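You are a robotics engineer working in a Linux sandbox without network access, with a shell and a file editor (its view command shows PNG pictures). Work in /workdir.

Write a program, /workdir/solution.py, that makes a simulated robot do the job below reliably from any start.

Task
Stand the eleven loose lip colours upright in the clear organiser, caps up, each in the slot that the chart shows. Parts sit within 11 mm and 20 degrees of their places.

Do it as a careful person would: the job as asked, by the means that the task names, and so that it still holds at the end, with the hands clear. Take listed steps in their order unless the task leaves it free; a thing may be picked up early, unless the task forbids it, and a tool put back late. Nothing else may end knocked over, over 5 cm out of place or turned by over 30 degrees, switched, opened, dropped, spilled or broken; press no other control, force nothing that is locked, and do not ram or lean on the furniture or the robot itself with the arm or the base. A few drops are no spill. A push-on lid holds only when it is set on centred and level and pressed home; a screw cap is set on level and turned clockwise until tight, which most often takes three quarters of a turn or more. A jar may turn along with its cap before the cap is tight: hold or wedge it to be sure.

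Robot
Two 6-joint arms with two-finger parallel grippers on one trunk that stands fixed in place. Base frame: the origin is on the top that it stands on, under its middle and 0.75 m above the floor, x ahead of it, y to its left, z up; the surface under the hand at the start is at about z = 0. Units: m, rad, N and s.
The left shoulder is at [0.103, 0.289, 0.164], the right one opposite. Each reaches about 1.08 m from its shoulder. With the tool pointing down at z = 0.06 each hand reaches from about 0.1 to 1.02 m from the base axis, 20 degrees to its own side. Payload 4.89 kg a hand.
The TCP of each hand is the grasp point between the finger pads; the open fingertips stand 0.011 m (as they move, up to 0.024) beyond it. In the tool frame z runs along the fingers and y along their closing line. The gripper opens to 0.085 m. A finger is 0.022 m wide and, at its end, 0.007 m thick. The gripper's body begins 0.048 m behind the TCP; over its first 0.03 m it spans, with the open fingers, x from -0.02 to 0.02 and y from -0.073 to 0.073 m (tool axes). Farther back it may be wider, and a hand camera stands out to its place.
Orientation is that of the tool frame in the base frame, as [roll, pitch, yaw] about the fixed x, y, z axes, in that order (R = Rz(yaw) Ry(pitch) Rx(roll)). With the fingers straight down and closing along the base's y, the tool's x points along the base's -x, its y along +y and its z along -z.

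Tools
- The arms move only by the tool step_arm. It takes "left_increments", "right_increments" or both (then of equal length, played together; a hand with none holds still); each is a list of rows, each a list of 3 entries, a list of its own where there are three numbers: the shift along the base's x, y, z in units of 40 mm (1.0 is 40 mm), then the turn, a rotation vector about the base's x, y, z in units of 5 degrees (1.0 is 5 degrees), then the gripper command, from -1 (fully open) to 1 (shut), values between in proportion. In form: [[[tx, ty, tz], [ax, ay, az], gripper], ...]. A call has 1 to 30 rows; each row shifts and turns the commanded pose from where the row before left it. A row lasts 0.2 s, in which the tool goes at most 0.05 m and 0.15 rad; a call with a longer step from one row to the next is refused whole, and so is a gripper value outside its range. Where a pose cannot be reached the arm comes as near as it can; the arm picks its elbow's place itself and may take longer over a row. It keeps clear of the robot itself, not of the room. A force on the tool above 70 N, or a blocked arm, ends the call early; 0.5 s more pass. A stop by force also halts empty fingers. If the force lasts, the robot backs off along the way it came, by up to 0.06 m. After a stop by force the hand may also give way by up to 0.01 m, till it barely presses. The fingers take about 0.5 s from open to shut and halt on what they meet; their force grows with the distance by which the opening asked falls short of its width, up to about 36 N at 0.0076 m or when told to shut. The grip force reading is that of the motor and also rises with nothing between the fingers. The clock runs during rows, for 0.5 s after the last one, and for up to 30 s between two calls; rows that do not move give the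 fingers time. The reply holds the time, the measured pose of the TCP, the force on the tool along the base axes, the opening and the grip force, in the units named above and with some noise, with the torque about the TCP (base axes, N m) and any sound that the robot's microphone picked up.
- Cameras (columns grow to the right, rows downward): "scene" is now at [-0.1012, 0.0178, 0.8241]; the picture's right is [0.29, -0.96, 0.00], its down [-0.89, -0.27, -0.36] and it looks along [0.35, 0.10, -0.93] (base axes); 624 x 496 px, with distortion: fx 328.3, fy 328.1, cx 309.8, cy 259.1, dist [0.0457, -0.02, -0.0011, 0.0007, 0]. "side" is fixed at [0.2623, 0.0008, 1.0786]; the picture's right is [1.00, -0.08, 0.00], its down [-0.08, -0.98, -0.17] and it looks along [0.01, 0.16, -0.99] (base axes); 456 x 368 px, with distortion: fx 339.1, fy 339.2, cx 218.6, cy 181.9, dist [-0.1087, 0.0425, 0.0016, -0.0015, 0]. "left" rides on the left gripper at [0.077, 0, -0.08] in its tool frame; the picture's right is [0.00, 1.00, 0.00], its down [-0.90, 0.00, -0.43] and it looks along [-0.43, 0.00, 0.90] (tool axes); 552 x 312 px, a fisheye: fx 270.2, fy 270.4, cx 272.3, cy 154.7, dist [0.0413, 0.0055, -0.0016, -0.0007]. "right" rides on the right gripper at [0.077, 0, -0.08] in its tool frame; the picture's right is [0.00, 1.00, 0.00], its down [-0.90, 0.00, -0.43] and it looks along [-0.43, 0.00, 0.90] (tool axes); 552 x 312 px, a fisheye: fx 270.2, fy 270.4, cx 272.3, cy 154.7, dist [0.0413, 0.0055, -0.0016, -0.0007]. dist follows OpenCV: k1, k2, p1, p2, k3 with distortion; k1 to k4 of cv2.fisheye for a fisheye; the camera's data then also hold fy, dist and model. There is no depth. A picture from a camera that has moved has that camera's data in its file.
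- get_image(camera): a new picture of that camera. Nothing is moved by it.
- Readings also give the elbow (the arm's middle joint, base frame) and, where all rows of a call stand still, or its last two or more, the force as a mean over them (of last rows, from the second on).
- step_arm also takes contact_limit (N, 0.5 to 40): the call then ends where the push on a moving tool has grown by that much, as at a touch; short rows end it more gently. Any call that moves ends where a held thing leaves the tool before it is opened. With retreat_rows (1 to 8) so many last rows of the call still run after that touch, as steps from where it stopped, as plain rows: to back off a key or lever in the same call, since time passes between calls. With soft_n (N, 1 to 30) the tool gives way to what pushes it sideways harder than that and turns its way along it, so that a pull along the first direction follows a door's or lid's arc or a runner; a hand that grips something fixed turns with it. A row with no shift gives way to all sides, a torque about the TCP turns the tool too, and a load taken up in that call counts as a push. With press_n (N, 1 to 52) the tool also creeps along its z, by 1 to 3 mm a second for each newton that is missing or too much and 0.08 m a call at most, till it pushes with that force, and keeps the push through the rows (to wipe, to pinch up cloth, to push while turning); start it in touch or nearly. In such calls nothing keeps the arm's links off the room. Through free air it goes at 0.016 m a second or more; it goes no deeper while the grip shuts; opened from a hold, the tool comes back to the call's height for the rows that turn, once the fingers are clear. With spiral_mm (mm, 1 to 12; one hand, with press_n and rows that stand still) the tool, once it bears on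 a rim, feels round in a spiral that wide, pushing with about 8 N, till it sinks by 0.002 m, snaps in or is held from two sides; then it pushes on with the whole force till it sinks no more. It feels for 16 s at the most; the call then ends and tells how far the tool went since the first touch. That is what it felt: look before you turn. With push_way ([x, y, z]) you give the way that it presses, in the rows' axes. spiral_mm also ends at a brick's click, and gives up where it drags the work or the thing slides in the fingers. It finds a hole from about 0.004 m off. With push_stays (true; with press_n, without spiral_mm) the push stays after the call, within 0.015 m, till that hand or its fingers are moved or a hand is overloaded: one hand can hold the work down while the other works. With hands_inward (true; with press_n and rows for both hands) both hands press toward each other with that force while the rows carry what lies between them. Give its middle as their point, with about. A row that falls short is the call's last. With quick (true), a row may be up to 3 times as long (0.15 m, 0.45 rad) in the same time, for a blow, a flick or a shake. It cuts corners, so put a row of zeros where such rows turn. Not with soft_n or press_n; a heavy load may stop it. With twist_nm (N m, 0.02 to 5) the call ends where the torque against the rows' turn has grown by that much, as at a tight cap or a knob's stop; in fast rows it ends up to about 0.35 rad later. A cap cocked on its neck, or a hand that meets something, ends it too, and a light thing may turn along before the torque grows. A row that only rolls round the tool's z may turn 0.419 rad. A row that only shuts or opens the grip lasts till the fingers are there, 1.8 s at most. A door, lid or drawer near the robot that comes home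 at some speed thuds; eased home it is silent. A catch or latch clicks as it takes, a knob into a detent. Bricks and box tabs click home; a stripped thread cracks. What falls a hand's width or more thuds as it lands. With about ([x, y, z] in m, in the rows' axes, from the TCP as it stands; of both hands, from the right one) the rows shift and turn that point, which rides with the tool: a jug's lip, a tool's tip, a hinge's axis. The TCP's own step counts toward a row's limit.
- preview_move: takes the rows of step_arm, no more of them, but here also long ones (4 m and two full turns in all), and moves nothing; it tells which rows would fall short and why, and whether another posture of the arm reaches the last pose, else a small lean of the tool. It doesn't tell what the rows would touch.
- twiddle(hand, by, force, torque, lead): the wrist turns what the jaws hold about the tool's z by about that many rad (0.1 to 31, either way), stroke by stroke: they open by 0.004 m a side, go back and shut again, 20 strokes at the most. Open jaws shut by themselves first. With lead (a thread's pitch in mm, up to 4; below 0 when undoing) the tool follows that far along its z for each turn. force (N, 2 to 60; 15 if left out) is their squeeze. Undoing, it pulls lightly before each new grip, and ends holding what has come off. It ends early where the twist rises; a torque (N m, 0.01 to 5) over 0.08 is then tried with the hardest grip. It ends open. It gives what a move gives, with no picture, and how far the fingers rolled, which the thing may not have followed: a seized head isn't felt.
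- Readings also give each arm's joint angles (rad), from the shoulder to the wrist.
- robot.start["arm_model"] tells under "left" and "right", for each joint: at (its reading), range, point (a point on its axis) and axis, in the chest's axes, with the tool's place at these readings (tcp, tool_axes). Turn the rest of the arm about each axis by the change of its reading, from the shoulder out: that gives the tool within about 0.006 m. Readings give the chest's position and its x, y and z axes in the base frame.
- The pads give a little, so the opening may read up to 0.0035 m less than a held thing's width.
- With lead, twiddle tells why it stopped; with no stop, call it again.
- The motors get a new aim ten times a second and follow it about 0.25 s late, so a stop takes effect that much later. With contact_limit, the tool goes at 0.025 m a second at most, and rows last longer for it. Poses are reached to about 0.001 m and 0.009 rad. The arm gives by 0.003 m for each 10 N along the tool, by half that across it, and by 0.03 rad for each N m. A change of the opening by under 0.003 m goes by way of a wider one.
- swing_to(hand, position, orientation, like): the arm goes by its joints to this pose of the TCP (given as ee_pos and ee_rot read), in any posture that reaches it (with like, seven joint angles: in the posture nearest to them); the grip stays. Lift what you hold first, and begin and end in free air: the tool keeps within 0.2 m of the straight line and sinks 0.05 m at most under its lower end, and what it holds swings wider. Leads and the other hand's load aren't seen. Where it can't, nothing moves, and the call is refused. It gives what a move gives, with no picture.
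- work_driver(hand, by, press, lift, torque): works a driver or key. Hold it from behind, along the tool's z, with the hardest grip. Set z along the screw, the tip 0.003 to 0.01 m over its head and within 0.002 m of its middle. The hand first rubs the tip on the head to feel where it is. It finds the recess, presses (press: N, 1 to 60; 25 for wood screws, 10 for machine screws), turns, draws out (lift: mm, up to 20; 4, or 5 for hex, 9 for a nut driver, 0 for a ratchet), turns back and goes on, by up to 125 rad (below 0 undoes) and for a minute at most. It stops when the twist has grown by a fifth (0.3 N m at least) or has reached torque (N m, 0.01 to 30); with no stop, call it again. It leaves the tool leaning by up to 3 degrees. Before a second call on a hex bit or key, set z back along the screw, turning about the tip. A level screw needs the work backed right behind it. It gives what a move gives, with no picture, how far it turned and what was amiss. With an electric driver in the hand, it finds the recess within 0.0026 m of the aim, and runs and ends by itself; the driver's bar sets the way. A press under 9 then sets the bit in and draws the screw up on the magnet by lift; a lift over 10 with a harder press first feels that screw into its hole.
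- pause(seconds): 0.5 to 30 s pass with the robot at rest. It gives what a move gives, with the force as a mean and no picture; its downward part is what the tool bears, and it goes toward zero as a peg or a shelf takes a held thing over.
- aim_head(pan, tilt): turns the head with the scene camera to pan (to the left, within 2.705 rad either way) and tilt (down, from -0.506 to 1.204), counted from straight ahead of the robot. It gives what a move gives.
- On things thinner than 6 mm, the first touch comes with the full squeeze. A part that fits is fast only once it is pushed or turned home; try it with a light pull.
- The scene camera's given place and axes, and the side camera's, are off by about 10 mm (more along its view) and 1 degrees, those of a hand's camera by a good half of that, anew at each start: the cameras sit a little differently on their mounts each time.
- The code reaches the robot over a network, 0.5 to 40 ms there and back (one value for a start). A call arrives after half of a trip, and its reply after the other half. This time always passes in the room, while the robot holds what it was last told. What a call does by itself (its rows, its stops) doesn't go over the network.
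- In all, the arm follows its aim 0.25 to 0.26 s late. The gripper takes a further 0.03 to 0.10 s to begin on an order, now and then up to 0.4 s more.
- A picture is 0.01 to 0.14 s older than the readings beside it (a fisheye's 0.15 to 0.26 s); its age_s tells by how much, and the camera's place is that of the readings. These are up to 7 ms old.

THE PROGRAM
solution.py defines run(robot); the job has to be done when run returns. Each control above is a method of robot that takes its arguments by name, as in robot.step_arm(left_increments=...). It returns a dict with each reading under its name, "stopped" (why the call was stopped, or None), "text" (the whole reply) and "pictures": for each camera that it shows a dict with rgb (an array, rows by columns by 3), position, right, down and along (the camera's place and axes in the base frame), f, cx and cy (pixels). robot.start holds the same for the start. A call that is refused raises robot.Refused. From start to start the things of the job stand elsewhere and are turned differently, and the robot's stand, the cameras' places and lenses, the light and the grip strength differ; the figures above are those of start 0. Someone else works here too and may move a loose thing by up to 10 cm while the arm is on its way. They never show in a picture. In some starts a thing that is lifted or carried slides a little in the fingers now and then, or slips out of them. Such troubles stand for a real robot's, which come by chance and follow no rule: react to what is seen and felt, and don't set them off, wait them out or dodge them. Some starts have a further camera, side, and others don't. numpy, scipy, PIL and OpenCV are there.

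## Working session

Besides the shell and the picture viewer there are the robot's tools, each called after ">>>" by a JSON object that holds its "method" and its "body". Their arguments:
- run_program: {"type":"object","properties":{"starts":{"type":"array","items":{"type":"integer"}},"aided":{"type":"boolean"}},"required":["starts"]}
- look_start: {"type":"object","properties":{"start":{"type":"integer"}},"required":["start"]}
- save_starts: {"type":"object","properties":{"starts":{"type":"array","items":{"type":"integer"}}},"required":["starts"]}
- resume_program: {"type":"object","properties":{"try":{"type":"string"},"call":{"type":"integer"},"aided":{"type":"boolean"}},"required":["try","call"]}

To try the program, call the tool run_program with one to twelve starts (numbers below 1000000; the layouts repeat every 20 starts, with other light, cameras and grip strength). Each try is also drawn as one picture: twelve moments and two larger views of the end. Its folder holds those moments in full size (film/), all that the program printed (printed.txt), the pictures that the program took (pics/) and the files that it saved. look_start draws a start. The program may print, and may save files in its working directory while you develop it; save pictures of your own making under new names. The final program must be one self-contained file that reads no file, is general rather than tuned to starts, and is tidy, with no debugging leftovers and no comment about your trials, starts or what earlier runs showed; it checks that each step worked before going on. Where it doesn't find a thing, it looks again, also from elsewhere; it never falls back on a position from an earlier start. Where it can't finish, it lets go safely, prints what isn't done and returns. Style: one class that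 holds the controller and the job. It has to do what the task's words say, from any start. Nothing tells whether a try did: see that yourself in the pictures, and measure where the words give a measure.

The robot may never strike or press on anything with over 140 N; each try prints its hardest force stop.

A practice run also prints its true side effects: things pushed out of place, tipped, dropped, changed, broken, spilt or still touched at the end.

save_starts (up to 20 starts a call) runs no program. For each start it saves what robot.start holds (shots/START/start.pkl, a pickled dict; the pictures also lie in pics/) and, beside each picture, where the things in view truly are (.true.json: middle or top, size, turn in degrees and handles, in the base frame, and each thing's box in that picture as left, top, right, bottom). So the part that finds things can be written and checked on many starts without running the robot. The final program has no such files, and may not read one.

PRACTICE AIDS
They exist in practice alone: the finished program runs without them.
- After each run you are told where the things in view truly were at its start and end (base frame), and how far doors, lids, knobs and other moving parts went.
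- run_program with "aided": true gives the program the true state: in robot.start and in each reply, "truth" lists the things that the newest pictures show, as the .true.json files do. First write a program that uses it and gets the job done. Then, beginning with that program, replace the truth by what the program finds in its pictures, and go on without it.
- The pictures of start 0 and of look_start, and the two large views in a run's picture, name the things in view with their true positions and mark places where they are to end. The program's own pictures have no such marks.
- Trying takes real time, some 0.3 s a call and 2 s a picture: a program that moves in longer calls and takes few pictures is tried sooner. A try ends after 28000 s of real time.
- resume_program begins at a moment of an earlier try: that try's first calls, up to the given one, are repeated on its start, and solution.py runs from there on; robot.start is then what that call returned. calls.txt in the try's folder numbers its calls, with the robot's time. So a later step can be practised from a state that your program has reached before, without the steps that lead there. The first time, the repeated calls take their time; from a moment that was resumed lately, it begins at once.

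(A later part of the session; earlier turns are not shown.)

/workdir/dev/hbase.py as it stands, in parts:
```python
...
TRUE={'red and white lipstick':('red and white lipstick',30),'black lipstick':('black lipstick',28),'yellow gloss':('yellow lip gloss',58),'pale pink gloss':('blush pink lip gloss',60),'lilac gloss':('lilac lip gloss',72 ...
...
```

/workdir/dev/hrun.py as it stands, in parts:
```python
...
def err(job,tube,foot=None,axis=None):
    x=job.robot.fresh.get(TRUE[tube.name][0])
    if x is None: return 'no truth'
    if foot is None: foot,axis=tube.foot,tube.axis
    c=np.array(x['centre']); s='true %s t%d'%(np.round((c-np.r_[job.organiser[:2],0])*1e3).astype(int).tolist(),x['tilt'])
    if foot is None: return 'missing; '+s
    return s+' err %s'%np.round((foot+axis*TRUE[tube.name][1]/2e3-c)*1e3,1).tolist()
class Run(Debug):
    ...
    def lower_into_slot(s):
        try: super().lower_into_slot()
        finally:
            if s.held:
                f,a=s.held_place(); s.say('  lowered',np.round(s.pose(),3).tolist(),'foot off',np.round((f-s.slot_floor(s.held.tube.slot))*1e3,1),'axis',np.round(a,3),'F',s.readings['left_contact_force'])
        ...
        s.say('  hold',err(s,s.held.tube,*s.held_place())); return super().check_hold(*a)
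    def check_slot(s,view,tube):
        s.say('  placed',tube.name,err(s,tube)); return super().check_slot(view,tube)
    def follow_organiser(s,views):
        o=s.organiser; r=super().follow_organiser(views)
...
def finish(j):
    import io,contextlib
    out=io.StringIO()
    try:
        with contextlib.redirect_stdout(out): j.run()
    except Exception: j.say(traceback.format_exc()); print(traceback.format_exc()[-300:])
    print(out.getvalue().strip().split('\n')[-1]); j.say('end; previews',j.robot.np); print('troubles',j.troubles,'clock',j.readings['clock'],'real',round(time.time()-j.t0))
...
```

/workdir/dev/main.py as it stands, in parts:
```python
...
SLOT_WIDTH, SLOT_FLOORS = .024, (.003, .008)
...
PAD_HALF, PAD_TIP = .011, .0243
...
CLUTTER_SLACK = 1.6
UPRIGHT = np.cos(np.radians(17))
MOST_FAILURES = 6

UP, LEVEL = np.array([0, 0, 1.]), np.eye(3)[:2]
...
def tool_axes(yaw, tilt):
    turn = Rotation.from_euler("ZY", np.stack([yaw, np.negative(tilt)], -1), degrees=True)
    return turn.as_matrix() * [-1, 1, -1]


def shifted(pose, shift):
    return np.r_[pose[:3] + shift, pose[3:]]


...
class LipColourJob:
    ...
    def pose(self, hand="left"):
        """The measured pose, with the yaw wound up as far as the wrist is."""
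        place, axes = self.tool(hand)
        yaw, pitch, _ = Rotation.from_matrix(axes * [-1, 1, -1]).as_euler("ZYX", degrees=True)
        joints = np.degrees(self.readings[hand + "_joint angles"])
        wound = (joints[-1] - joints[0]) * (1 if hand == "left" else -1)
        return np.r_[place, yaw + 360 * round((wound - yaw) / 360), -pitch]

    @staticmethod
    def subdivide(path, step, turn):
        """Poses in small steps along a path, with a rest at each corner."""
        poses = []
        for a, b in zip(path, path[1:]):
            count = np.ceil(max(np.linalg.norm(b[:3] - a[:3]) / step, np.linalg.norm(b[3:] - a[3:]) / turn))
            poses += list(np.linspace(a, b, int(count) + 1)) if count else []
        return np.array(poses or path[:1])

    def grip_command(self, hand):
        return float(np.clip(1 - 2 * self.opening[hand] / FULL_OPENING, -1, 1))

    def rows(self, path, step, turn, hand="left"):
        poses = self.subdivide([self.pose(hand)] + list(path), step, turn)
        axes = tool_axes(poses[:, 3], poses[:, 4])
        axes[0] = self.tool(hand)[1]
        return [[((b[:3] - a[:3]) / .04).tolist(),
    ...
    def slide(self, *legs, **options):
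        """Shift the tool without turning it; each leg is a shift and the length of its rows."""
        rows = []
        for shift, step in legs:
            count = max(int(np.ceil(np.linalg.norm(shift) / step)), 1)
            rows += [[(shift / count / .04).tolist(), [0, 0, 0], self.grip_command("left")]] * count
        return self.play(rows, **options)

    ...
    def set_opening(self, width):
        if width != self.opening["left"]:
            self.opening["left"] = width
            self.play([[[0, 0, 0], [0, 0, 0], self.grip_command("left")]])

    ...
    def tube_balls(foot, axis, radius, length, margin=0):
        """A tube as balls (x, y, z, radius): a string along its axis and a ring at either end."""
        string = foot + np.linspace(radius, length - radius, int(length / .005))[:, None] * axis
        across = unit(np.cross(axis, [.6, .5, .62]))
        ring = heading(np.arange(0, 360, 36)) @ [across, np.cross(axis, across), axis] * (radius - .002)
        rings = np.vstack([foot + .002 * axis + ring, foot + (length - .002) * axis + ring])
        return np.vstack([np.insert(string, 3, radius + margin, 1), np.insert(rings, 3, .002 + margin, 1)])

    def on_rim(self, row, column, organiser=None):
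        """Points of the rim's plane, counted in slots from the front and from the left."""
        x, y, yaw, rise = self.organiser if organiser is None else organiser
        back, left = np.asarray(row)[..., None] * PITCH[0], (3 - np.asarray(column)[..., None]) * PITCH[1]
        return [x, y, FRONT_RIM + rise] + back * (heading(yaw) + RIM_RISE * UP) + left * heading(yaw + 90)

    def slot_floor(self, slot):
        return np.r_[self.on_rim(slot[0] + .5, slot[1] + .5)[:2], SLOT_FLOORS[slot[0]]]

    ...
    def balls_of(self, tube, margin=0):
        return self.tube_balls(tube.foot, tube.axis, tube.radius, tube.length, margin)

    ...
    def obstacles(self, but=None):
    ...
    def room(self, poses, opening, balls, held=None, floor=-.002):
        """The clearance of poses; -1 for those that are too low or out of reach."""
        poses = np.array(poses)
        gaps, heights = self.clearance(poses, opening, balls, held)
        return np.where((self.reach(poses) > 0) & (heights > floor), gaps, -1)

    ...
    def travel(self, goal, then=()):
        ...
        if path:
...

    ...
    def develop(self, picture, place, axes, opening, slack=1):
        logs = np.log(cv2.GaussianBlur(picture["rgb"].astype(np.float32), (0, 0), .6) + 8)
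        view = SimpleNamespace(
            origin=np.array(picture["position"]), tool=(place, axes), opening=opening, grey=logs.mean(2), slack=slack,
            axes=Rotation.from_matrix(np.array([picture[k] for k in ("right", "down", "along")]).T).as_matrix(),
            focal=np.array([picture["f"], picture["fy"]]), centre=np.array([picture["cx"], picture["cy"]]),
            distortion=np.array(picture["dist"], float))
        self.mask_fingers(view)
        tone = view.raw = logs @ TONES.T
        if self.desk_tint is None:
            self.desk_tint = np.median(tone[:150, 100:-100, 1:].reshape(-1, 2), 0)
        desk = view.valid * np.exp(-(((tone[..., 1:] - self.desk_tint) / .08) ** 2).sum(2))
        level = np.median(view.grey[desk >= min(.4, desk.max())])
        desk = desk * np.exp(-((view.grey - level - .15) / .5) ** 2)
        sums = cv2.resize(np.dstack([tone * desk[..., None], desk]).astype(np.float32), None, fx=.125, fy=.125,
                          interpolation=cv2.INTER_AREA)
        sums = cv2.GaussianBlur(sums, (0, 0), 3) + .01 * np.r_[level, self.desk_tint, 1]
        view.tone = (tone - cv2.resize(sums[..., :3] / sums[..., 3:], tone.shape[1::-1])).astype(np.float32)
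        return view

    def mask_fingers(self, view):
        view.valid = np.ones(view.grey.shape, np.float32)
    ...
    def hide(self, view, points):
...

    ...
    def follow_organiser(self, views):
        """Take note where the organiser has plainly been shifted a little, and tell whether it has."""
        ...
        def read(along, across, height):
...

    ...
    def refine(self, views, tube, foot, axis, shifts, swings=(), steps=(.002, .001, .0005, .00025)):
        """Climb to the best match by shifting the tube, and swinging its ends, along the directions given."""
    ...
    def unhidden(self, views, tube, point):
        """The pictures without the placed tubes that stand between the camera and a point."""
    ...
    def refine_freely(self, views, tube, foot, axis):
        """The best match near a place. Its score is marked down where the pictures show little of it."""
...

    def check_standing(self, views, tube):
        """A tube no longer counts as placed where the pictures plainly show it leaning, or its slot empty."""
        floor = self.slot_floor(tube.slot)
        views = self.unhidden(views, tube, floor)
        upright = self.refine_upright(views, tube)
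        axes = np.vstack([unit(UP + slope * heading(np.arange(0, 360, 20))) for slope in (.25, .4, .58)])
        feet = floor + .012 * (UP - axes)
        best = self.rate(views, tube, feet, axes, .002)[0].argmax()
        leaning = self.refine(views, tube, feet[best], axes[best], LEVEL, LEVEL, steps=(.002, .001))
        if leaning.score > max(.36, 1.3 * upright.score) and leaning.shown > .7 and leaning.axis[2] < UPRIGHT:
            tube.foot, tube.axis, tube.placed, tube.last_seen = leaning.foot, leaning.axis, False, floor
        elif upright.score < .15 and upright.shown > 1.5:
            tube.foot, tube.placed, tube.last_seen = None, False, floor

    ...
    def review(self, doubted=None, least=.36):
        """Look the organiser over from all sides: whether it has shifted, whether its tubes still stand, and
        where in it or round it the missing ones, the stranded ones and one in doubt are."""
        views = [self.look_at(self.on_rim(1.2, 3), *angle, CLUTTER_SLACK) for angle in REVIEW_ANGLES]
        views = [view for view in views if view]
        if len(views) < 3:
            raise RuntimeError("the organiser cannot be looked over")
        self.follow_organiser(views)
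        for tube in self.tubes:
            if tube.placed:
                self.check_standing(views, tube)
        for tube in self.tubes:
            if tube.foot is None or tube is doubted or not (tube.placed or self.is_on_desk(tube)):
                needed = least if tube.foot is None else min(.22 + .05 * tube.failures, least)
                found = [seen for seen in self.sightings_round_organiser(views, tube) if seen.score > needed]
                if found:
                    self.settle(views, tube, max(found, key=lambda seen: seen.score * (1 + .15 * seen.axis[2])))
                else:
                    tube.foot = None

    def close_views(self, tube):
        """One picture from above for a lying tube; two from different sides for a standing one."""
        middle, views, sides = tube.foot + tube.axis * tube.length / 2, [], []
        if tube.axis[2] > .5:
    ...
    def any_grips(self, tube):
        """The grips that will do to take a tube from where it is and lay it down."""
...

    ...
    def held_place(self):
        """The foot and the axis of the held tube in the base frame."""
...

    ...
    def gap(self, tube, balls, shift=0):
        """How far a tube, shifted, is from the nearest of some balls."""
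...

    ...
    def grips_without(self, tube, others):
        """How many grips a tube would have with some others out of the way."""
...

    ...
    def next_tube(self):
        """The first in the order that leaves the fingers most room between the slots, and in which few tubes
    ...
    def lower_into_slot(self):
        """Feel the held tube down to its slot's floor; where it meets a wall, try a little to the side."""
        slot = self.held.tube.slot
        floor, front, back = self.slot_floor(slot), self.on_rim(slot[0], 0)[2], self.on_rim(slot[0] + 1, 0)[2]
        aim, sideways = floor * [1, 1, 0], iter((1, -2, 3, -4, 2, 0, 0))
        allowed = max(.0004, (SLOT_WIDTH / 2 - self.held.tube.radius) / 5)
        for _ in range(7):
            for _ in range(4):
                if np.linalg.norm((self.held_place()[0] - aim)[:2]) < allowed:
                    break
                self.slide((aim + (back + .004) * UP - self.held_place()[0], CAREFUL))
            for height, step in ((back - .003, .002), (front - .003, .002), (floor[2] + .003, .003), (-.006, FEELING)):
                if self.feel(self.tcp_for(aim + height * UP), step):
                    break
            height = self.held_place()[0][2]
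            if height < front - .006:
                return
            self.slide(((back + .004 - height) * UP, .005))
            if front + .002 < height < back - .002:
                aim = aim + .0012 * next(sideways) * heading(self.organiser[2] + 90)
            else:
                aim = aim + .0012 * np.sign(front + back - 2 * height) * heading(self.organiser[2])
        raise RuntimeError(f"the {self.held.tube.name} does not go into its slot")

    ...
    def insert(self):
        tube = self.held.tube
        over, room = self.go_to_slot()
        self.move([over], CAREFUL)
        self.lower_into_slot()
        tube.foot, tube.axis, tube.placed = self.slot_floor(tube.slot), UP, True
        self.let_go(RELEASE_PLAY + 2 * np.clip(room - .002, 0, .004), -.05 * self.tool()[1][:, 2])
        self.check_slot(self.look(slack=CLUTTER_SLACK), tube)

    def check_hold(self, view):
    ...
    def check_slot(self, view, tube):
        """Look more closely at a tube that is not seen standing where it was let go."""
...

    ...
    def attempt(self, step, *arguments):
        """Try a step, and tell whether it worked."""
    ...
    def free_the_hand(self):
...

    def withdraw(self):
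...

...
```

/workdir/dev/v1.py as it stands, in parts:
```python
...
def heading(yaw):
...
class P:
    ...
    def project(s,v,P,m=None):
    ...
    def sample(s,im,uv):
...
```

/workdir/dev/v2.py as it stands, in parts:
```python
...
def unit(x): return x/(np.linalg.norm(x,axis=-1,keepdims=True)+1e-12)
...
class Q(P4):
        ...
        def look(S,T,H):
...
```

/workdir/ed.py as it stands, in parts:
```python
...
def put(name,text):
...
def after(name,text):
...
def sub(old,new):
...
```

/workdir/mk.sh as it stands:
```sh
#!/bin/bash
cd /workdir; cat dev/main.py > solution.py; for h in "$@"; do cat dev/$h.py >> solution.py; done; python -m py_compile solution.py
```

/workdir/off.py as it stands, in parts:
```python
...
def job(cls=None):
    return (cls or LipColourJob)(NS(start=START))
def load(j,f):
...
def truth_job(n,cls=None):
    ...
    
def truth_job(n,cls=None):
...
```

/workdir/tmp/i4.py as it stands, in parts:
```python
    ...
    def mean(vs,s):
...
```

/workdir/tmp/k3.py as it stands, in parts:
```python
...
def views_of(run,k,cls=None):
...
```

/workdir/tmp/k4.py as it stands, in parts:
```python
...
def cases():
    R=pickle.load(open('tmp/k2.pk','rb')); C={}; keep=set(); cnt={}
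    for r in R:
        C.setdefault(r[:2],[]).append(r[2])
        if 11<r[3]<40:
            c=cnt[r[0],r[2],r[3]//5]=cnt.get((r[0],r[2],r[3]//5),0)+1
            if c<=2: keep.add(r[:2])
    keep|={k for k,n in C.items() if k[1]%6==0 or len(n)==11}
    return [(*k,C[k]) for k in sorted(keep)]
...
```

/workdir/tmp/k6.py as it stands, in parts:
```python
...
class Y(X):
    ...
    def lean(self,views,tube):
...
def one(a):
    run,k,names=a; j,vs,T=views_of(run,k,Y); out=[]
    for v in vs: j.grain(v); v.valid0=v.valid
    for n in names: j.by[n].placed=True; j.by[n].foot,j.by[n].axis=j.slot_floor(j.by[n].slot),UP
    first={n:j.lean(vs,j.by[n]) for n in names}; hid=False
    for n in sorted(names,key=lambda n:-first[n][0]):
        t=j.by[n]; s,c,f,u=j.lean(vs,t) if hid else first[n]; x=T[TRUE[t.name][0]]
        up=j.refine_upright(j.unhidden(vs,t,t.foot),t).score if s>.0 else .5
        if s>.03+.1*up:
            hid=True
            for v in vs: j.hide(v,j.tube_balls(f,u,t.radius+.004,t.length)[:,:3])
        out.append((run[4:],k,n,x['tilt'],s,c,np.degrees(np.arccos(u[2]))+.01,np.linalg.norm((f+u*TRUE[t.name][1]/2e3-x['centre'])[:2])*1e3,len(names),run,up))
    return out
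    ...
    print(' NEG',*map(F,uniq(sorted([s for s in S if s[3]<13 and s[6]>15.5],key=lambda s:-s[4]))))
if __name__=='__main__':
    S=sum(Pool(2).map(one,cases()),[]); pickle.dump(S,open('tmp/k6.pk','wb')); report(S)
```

```bash
cd /workdir; cat > tmp/k9.py <<'EOF'
from ed import *
sub('''        view.tone = (tone - cv2.resize(sums[..., :3] / sums[..., 3:], tone.shape[1::-1])).astype(np.float32)
        return view
''','''        view.tone = (tone - cv2.resize(sums[..., :3] / sums[..., 3:], tone.shape[1::-1])).astype(np.float32)
        view.edges = self.edge_field(view)
        return view
''')
after('develop','''
    @staticmethod
    def edge_field(view):
        """For each pixel, a vector at twice the angle of the edges round it, as long as they are plain."""
        down, right = np.gradient(view.raw / np.float32([.2, .1, .1]), axis=(0, 1))
        sums = np.stack([down ** 2 - right ** 2, -2 * down * right, down ** 2 + right ** 2], 2).sum(3)
        sums = cv2.GaussianBlur(sums, (0, 0), 1.5)
        return sums[..., :2] / (sums[..., 2:] + .0025) * view.valid[..., None]
''')
put('check_standing','''
    def is_slot_empty(self, views, tube, least_shown):
        seen = self.refine(self.unhidden(views, tube, tube.foot), tube, tube.foot, UP, LEVEL, steps=(.002, .001))
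        return seen.score < .15 and seen.shown > least_shown

    def slant(self, views, tube, feet, axes):
        """How plainly edges run along a tube at each of these places, rather than upright. Upright edges do not
        count against it where it may be hidden."""
        along, across = np.array(list(product(np.linspace(.15, .97, 14), np.linspace(-1, 1, 5)))).T[..., None]
        total = 0
        for view in views:
            side = np.cross(axes, unit(feet + axes * tube.length / 2 - view.origin))
            points = feet[:, None] + along * tube.length * axes[:, None] + across * tube.radius * unit(side)[:, None]
            pixels = self.project(view, points)
            edges = sample(view.edges, pixels) @ [1, 1j]
            ways = ([self.project(view, points + .001 * way) for way in (axes[:, None], UP)] - pixels) @ [1, -1j]
            leaning, upright = np.abs(edges) * np.exp(-(np.angle(edges * ways ** 2, deg=True) / 12) ** 2)
            gain = (leaning - upright) * np.where(leaning > upright, 1, sample(view.valid, pixels))
            total = total + gain.mean(1) * np.linalg.norm(side, axis=1)
        return total / len(views)

    def best_lean(self, views, tube):
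        """The way of leaning in its slot that agrees best with the edges in the pictures."""
        pivot = self.slot_floor(tube.slot) + .012 * UP
        views = self.unhidden(views, tube, pivot)
        slopes = np.arange(.2, .25 + (SLOT_WIDTH - 2 * tube.radius) / .022, .1)
        axes = np.vstack([unit(UP + slope * heading(np.arange(0, 360, 12))) for slope in slopes])
        scores = self.slant(views, tube, pivot - .012 * axes, axes)
        swings, shifts = np.reshape(list(product((0, -1, 1), repeat=4)), (-1, 2, 2)).swapaxes(0, 1) @ LEVEL
        for step in (.06, .04, .03):
            axes = unit(axes[scores.argmax()] + step * swings)
            feet = pivot - .012 * axes + .003 * shifts
            scores = self.slant(views, tube, feet, axes)
        return SimpleNamespace(score=scores.max(), foot=feet[scores.argmax()], axis=axes[scores.argmax()])

    def check_leans(self, views, tubes):
        """Of these tubes, those that plainly lean in their slots no longer count as placed. The edges of
        a leaning tube are kept from speaking for its neighbours."""
        leans = [(tube, self.best_lean(views, tube)) for tube in tubes]
        while leans := [(tube, seen) for tube, seen in leans if seen.score > PLAIN_SLANT]:
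            (tube, seen), *others = sorted(leans, key=lambda lean: -lean[1].score)
            if seen.axis[2] < UPRIGHT:
                tube.foot, tube.axis, tube.placed, tube.last_seen = seen.foot, seen.axis, False, seen.foot
            for view in views:
                blank = SimpleNamespace(**vars(view) | {"valid": np.ones_like(view.valid)})
                self.hide(blank, self.tube_balls(seen.foot, seen.axis, tube.radius + .004, tube.length)[:, :3])
                view.edges *= blank.valid[..., None]
            leans = [(other, self.best_lean(views, other)) for other, _ in others]
''')
put('refine_upright','')
sub('''        self.follow_organiser(views)
        for tube in self.tubes:
            if tube.placed:
                self.check_standing(views, tube)
''','''        self.follow_organiser(views)
        seated = [tube.name for tube in self.tubes
                  if tube.foot is not None and np.linalg.norm(tube.foot - self.slot_floor(tube.slot)) < .013]
        for tube in self.tubes:
            if tube.placed and self.is_slot_empty(views, tube, 1.5):
                tube.foot, tube.placed, tube.last_seen = None, False, tube.foot
''')
sub('''                else:
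                    tube.foot = None

    def close_views''','''                else:
                    tube.foot = None
        self.check_leans(views, [tube for tube in self.tubes if tube.placed or tube.name in seated])

    def close_views''')
sub("UPRIGHT = np.cos(np.radians(17))\n","UPRIGHT, PLAIN_SLANT = np.cos(np.radians(17)), .04\n")
put('check_slot','')
sub('''        self.check_slot(self.look(slack=CLUTTER_SLACK), tube)
''','''        if not at_once or self.is_slot_empty([self.look(slack=CLUTTER_SLACK)], tube, .25):
            self.review()
''')
sub("        self.lower_into_slot()\n","        at_once = self.lower_into_slot()\n")
sub('''        """Feel the held tube down to its slot's floor; where it meets a wall, try a little to the side."""
''','''        """Feel the held tube down to its slot's floor, and tell whether it went in at once. Where it meets a wall,
        try a little to the side; but not far before it has been taken anew, as it may be askew in the fingers."""
''')
sub('''        for _ in range(7):
            for _ in range(4):''','''        for misses in range(3 if self.held.tube.failures < 3 else 7):
            for _ in range(4):''')
sub('''            if height < front - .006:
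                return
''','''            if height < front - .006:
                return not misses
''')
EOF
python tmp/k9.py
cat > tmp/k10.py <<'EOF'
import sys
from off import *
from tmp.k3 import views_of
from multiprocessing import Pool
args=sys.argv[1:]; s=src
for a in args:
    if '=>' in a: o,n=a.split('=>'); assert o in s,o; s=s.replace(o,n)
g={}; exec(s,g); C=g['LipColourJob']
class Z(C):
    def best_lean(self,views,tube):
        r=self.L[tube.name]=super().best_lean(views,tube); return r
def off_axis(f,u,c):
    d=np.array(c)-f; return np.linalg.norm(d-u*(d@u))*1e3
def one(a):
    run,k,names=a; j,vs,T=views_of(run,k,Z); out=[]; j.L={}
    for n in names: j.by[n].placed=True; j.by[n].foot,j.by[n].axis=j.slot_floor(j.by[n].slot),UP
    j.check_leans(vs,[j.by[n] for n in names])
    for n in names:
        t=j.by[n]; r=j.L[t.name]; x=T[TRUE[t.name][0]]; w=T.get(TRUE[t.name][0]+' wand'); e=[np.nan]*2
        if w and 16<x['tilt']<40 and r.score>.03:
            q=j.refine_freely(vs,t,r.foot,r.axis); e=[off_axis(z.foot,z.axis,w['centre']) for z in (r,q)]
        out.append((run[4:],k,n,x['tilt'],r.score,0,np.degrees(np.arccos(r.axis[2])),*e))
    return out
def cases():
    R=pickle.load(open('tmp/k2.pk','rb')); C={}; keep=set(); cnt={}
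    for r in R:
        if 'new' in args and r[0]<'037': continue
        C.setdefault(r[:2],[]).append(r[2])
        if 11<r[3]<40:
            c=cnt[r[0],r[2],r[3]//5]=cnt.get((r[0],r[2],r[3]//5),0)+1
            if c<=2: keep.add(r[:2])
    keep|={k for k,n in C.items() if k[1]%6==0 or len(n)==11 or 'all' in args}
    return [(*k,C[k]) for k in sorted(keep)]
if __name__=='__main__':
    t0=time.time(); S=sum(Pool(2).map(one,cases()),[]); pickle.dump(S,open('tmp/k10.pk','wb'))
    print('==',*args,len(S),'%ds'%(time.time()-t0))
    F=lambda s:'%s/%d%s:%d>%d %.3f|'%(s[0][5:],s[1],s[2][:4],s[3],s[6],s[4])
    def uniq(L):
        d={}
        for s in L: d.setdefault((s[0],s[2]),s)
        return list(d.values())[:12 if 'more' in args else 5]
    pos=[s for s in S if 19<s[3]<40]
    print(' POS',*map(F,uniq(sorted(pos,key=lambda s:s[4]))))
    print(' pos',np.round(np.percentile([s[4] for s in pos],[0,10,25,50]),3),'angle',np.round(np.percentile([s[6]-s[3] for s in pos],[0,10,90,100])),'wand err',np.round(np.nanpercentile([s[7:9] for s in S],[50,90],axis=0).T,1).tolist())
    print(' NEG',*map(F,uniq(sorted([s for s in S if s[3]<14 and s[6]>17],key=lambda s:-s[4]))))
EOF
export OMP_NUM_THREADS=1 OPENBLAS_NUM_THREADS=1; python tmp/k10.py; python tmp/k10.py ".003 * shifts=>.002 * shifts"; python tmp/k10.py "np.linspace(-1, 1, 5)=>np.linspace(-.9, .9, 2)";  python tmp/k10.py "gain.mean(1) * np.linalg.norm(side, axis=1)=>gain.mean(1) * np.linalg.norm(side, axis=1) ** 2"; python tmp/k10.py all more
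```

```text
== 719 28s
 POS 19/10rose:26>10 0.008| 14/16cora:36>34 0.023| 13/27rose:26>24 0.056| 40/4rose:31>30 0.089| 13/7pale:21>22 0.107|
 pos [0.008 0.028 0.056 0.125] angle [-18.  -4.   3.   6.] wand err [[2.3, 4.5], [1.4, 3.1]]
 NEG 10/22rose:0>26 0.040| 13/27cora:0>18 0.036| 14/11mauv:0>26 0.031| 0/18rose:0>24 0.028| 14/18rose:0>30 0.020|
== .003 * shifts=>.002 * shifts 719 29s
 POS 19/10rose:26>10 0.007| 14/16cora:36>36 0.023| 13/27rose:26>30 0.058| 40/4rose:31>30 0.089| 13/8pale:21>22 0.110|
 pos [0.007 0.031 0.058 0.126] angle [-15.  -3.   4.   5.] wand err [[2.1, 3.9], [1.2, 3.4]]
 NEG 44/24rose:0>17 0.037| 10/22rose:0>22 0.037| 13/18cora:0>22 0.030| 14/10mauv:0>28 0.028| 0/18rose:0>17 0.028|
== np.linspace(-1, 1, 5)=>np.linspace(-.9, .9, 2) 719 24s
 POS 14/13cora:33>24 0.025| 13/26rose:26>29 0.066| 19/10rose:26>26 0.075| 13/12pale:22>25 0.134| 40/4rose:31>32 0.161|
 pos [0.025 0.061 0.08  0.16 ] angle [-8. -2.  3.  5.] wand err [[1.4, 3.3], [1.7, 5.3]]
 NEG 37/6yell:0>20 0.065| 14/10pale:0>24 0.056| 13/27blac:0>20 0.054| 32/9blac:0>27 0.052| 33/12mauv:7>17 0.050|
== gain.mean(1) * np.linalg.norm(side, axis=1)=>gain.mean(1) * np.linalg.norm(side, axis=1) ** 2 719 27s
 POS 19/10rose:26>10 0.003| 14/16cora:36>37 0.013| 13/27rose:26>24 0.040| 40/4rose:31>30 0.047| 13/7pale:21>24 0.088|
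 pos [0.003 0.019 0.041 0.107] angle [-15.  -3.   4.   7.] wand err [[2.3, 5.2], [1.4, 3.1]]
 NEG 32/9cora:0>24 0.037| 13/27cora:0>18 0.036| 10/22rose:0>26 0.036| 44/24rose:0>18 0.028| 0/18rose:0>24 0.026|
== all more 2252 98s
 POS 19/10rose:26>10 0.008| 14/19cora:36>5 0.019| 13/27rose:26>24 0.056| 40/8rose:28>30 0.082| 13/7pale:21>22 0.107| 33/5rose:28>29 0.126| 44/24cher:25>25 0.222| 13/28cher:27>29 0.265| 19/16cher:30>28 0.270|
 pos [0.008 0.032 0.087 0.128] angle [-31.  -3.   4.   6.] wand err [[2.3, 4.4], [1.4, 4.2]]
 NEG 10/22rose:0>26 0.040| 13/27cora:0>18 0.036| 0/17rose:0>26 0.035| 14/11mauv:0>26 0.031| 19/17red:0>27 0.026| 32/7cora:0>18 0.025| 14/18rose:0>30 0.020| 17/17pale:0>18 0.020| 13/23mauv:0>22 0.018| 37/10nude:0>37 0.017| 33/13cher:0>23 0.016| 14/10pale:0>25 0.015|
```

```bash
cd /workdir; cat > tmp/k11.py <<'EOF'
from ed import *
put('hide','''
    def hide(self, view, points, layer="valid"):
        cv2.fillConvexPoly(getattr(view, layer), cv2.convexHull(self.project(view, points).astype(np.int32)), 0)
''')
put('check_leans','''
    def check_leans(self, views, tubes):
        """Of these tubes, those that plainly lean in their slots no longer count as placed. The edges of
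        a leaning tube are kept from speaking for its neighbours."""
        leans = [(tube, self.best_lean(views, tube)) for tube in tubes]
        while leans := [(tube, seen) for tube, seen in leans if seen.score > PLAIN_SLANT]:
            (tube, seen), *others = sorted(leans, key=lambda lean: -lean[1].score)
            if seen.axis[2] < UPRIGHT:
                seen = self.refine(self.unhidden(views, tube, seen.foot), tube, seen.foot, seen.axis, LEVEL, LEVEL,
                                   steps=(.0005,))
                tube.foot, tube.axis, tube.placed, tube.last_seen = seen.foot, seen.axis, False, seen.middle
            for view in views:
                self.hide(view, self.tube_balls(seen.foot, seen.axis, tube.radius + .004, tube.length)[:, :3], "edges")
            leans = [(other, self.best_lean(views, other)) for other, _ in others]
''')
sub("np.cos(np.radians(17)), .04\n","np.cos(np.radians(17)), .045\n")
EOF
python tmp/k11.py
sed -i "s|q=j.refine_freely(vs,t,r.foot,r.axis); |q=t if not t.placed else r; |" tmp/k10.py
export OMP_NUM_THREADS=1 OPENBLAS_NUM_THREADS=1; python tmp/k10.py;  python tmp/k10.py "steps=(.0005,)=>steps=(.001,)"; python tmp/k10.py "steps=(.0005,)=>steps=(.0003,)"
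cat > tmp/k12.py <<'EOF'
from off import *
j=truth_job(0)
for t in j.tubes: t.foot,t.axis,t.placed=j.slot_floor(t.slot),UP,True
for t in j.tubes:
    if t.radius>.0092: continue
    out=[]
    for d in range(0,360,45):
        h=(j.on_rim(t.slot[0]+.5+.5*np.cos(np.radians(d)),0)[2]-SLOT_FLOORS[t.slot[0]]); sl=min((SLOT_WIDTH-2*t.radius+.001)*(1.3 if d%90 else 1)/h,.7)
        t.axis=unit(UP+sl*heading(d+5.)); t.foot=j.slot_floor(t.slot)+.012*(UP-t.axis); t.placed=False
        a=np.degrees(np.arctan(sl))
        near=[o for o in j.tubes if o is not t and j.gap(t,j.balls_of(o))<.02 and j.any_grips(o)]
        if a>18: out.append('%d:%d° %d/%d'%(d,a,len(j.any_grips(t)),j.grips_without(t,near)))
    t.foot,t.axis,t.placed=j.slot_floor(t.slot),UP,True
    print(t.name[:6],*out,sep='  ')
EOF
python tmp/k12.py
```

```text
== 719 25s
 POS 19/10rose:26>11 0.010| 14/16cora:36>34 0.023| 13/26rose:26>28 0.062| 40/4rose:31>30 0.089| 13/7pale:21>22 0.107|
 pos [0.01  0.033 0.06  0.125] angle [-15.  -3.   3.   6.] wand err [[2.0, 4.3], [0.9, 4.6]]
 NEG 10/22rose:0>26 0.040| 13/27cora:0>18 0.036| 14/11mauv:0>26 0.031| 0/18rose:0>24 0.028| 14/18rose:0>30 0.020|
== steps=(.0005,)=>steps=(.001,) 719 24s
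 POS 19/10rose:26>11 0.007| 14/16cora:36>34 0.023| 13/26rose:26>26 0.060| 40/4rose:31>30 0.089| 13/7pale:21>22 0.107|
 pos [0.007 0.032 0.059 0.125] angle [-15.  -2.   4.   6.] wand err [[2.3, 4.3], [1.2, 4.2]]
 NEG 10/22rose:0>26 0.040| 13/27cora:0>18 0.036| 14/11mauv:0>26 0.031| 0/18rose:0>24 0.028| 14/18rose:0>30 0.020|
== steps=(.0005,)=>steps=(.0003,) 719 28s
 POS 19/10rose:26>10 0.012| 14/16cora:36>34 0.023| 13/26rose:26>24 0.058| 40/4rose:31>30 0.089| 13/7pale:21>22 0.107|
 pos [0.012 0.032 0.058 0.125] angle [-16.  -2.   3.   6.] wand err [[2.1, 4.3], [1.0, 4.2]]
 NEG 10/22rose:0>26 0.040| 13/27cora:0>18 0.036| 14/11mauv:0>26 0.031| 0/18rose:0>24 0.028| 14/18rose:0>30 0.020|
pale p  45:20° 0/0  90:18° 0/0  135:28° 0/0  180:25° 1/1  225:28° 0/0  270:18° 0/0  315:20° 0/0
lilac   135:21° 0/0  225:21° 2/2
grey g  45:18° 0/0  135:23° 0/0  180:20° 0/0  225:23° 0/0  315:18° 0/0
rose g  0:19° 0/0  45:26° 0/0  90:23° 0/0  135:33° 0/0  180:29° 1/4  225:33° 0/0  270:23° 0/0  315:26° 0/0
mauve   45:22° 0/0  90:19° 0/0  135:29° 0/0  180:24° 2/2  225:29° 0/1  270:19° 0/0  315:22° 0/0
coral   0:18° 0/0  45:24° 0/0  90:21° 0/0  135:31° 0/1  180:26° 1/2  225:31° 0/0  270:21° 0/0  315:24° 0/0
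nude g  0:19° 0/0  45:26° 0/0  90:23° 5/5  135:33° 3/3  180:29° 8/8  225:33° 4/4  270:23° 0/0  315:26° 0/0
cherry  0:20° 0/0  45:27° 0/0  90:25° 0/0  135:34° 2/2  180:34° 6/7  225:34° 4/4  270:25° 0/0  315:27° 0/0
```

```bash
cd /workdir; python - <<'EOF'
s=open('dev/hrun.py').read()
s=s.replace('''        try: super().lower_into_slot()
        finally:
''','''        n=s.robot.n; ok=False
        try: ok=super().lower_into_slot(); return ok
        finally:
            if s.held and not ok: s.say('  MISSED',s.held.tube.name,s.robot.n-n); s.look(); s.say('  hold after',err(s,s.held.tube,*s.held_place()))
''')
s=s.replace('''    def check_slot(s,view,tube):
        s.say('  placed',tube.name,err(s,tube)); return super().check_slot(view,tube)
''','''    def is_slot_empty(s,views,tube,a):
        if len(views)==1: s.say('  placed',tube.name,err(s,tube))
        return super().is_slot_empty(views,tube,a)
    def best_lean(s,views,tube):
        r=super().best_lean(views,tube); x=s.robot.T.get(TRUE[tube.name][0])
        if r.score>.025 or x and x['tilt']>12: s.say('  lean',tube.name,'%.3f %d true %s'%(r.score,np.degrees(np.arccos(r.axis[2])),x and x['tilt']))
        return r
''')
open('dev/hrun.py','w').write(s)
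EOF
cat > dev/hlean.py <<'EOF'
import random,zlib
class Lean(Run):
    MOST=16
    def insert(s):
        if 'rose' in s.held.tube.name:
            s.look(); s.say('  gripped',err(s,s.held.tube,*s.held_place()))
        super().insert()
    def sync(s):
        for t in s.tubes:
            x=s.robot.T.get(TRUE[t.name][0])
            if t.placed and x and x['tilt']>8:
                p=s.slot_floor(t.slot)+.012*UP; t.axis=unit(unit((x['centre']-p)*[1,1,0])*np.tan(np.radians(x['tilt']))+UP); t.foot=p-.012*t.axis
    def unsync(s):
        for t in s.tubes:
            if t.placed: t.foot,t.axis=s.slot_floor(t.slot),UP
    def nudge(s):
        s.sync(); s.set_opening(0)
        for _ in range(12):
            t=s.rng.choice([t for t in s.tubes if t.placed and t.radius<.0092 and t.axis[2]>.999]); d=s.rng.choice([135,225,135,225,180,45,315])
            way=heading(float(d)); top=np.r_[s.robot.T[TRUE[t.name][0]]['centre'][:2],t.foot[2]+t.length]; balls=s.obstacles(but=t)
            for tilt,yaw in product((45,30,15),(0,-30,30,-60,60)):
                start=np.r_[top-tool_axes(yaw,tilt)@[PAD_HALF,0,PAD_TIP],yaw,tilt]
                path=[shifted(start,x) for x in (.02*UP,0,.021*way,.021*way+.025*UP)]
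                if s.room(path,0,balls).min()>.0005 and s.travel(path[0],then=path[1:]):
                    s.say('NUDGE',t.name,d); s.slide((-.014*UP,.005)); s.slide((-.01*UP,.0007),contact_limit=2)
                    s.slide((.021*way-.002*UP,.003),(.03*UP,.01)); s.withdraw(); s.set_opening(.022); return True
    def run(s):
        super().run(); s.say('NATURAL END',[t.name for t in s.tubes if not t.placed])
        s.rng=random.Random(zlib.crc32(s.robot.start["pictures"]["left"]["rgb"].tobytes()))
        for k in range(4):
            if time.time()-s.t0>3900 or not s.nudge(): break
            s.unsync(); s.attempt(s.review)
        for k in range(4):
            t=s.next_tube()
            if not t or time.time()-s.t0>4000: break
            t.stuck=not s.attempt(s.put_away,t); t.failures+=t.stuck; s.free_the_hand()
        s.attempt(s.withdraw)
def run(robot): finish(Lean(robot))
EOF
./mk.sh hbase hrun hlean && echo built
```

```text
built
```

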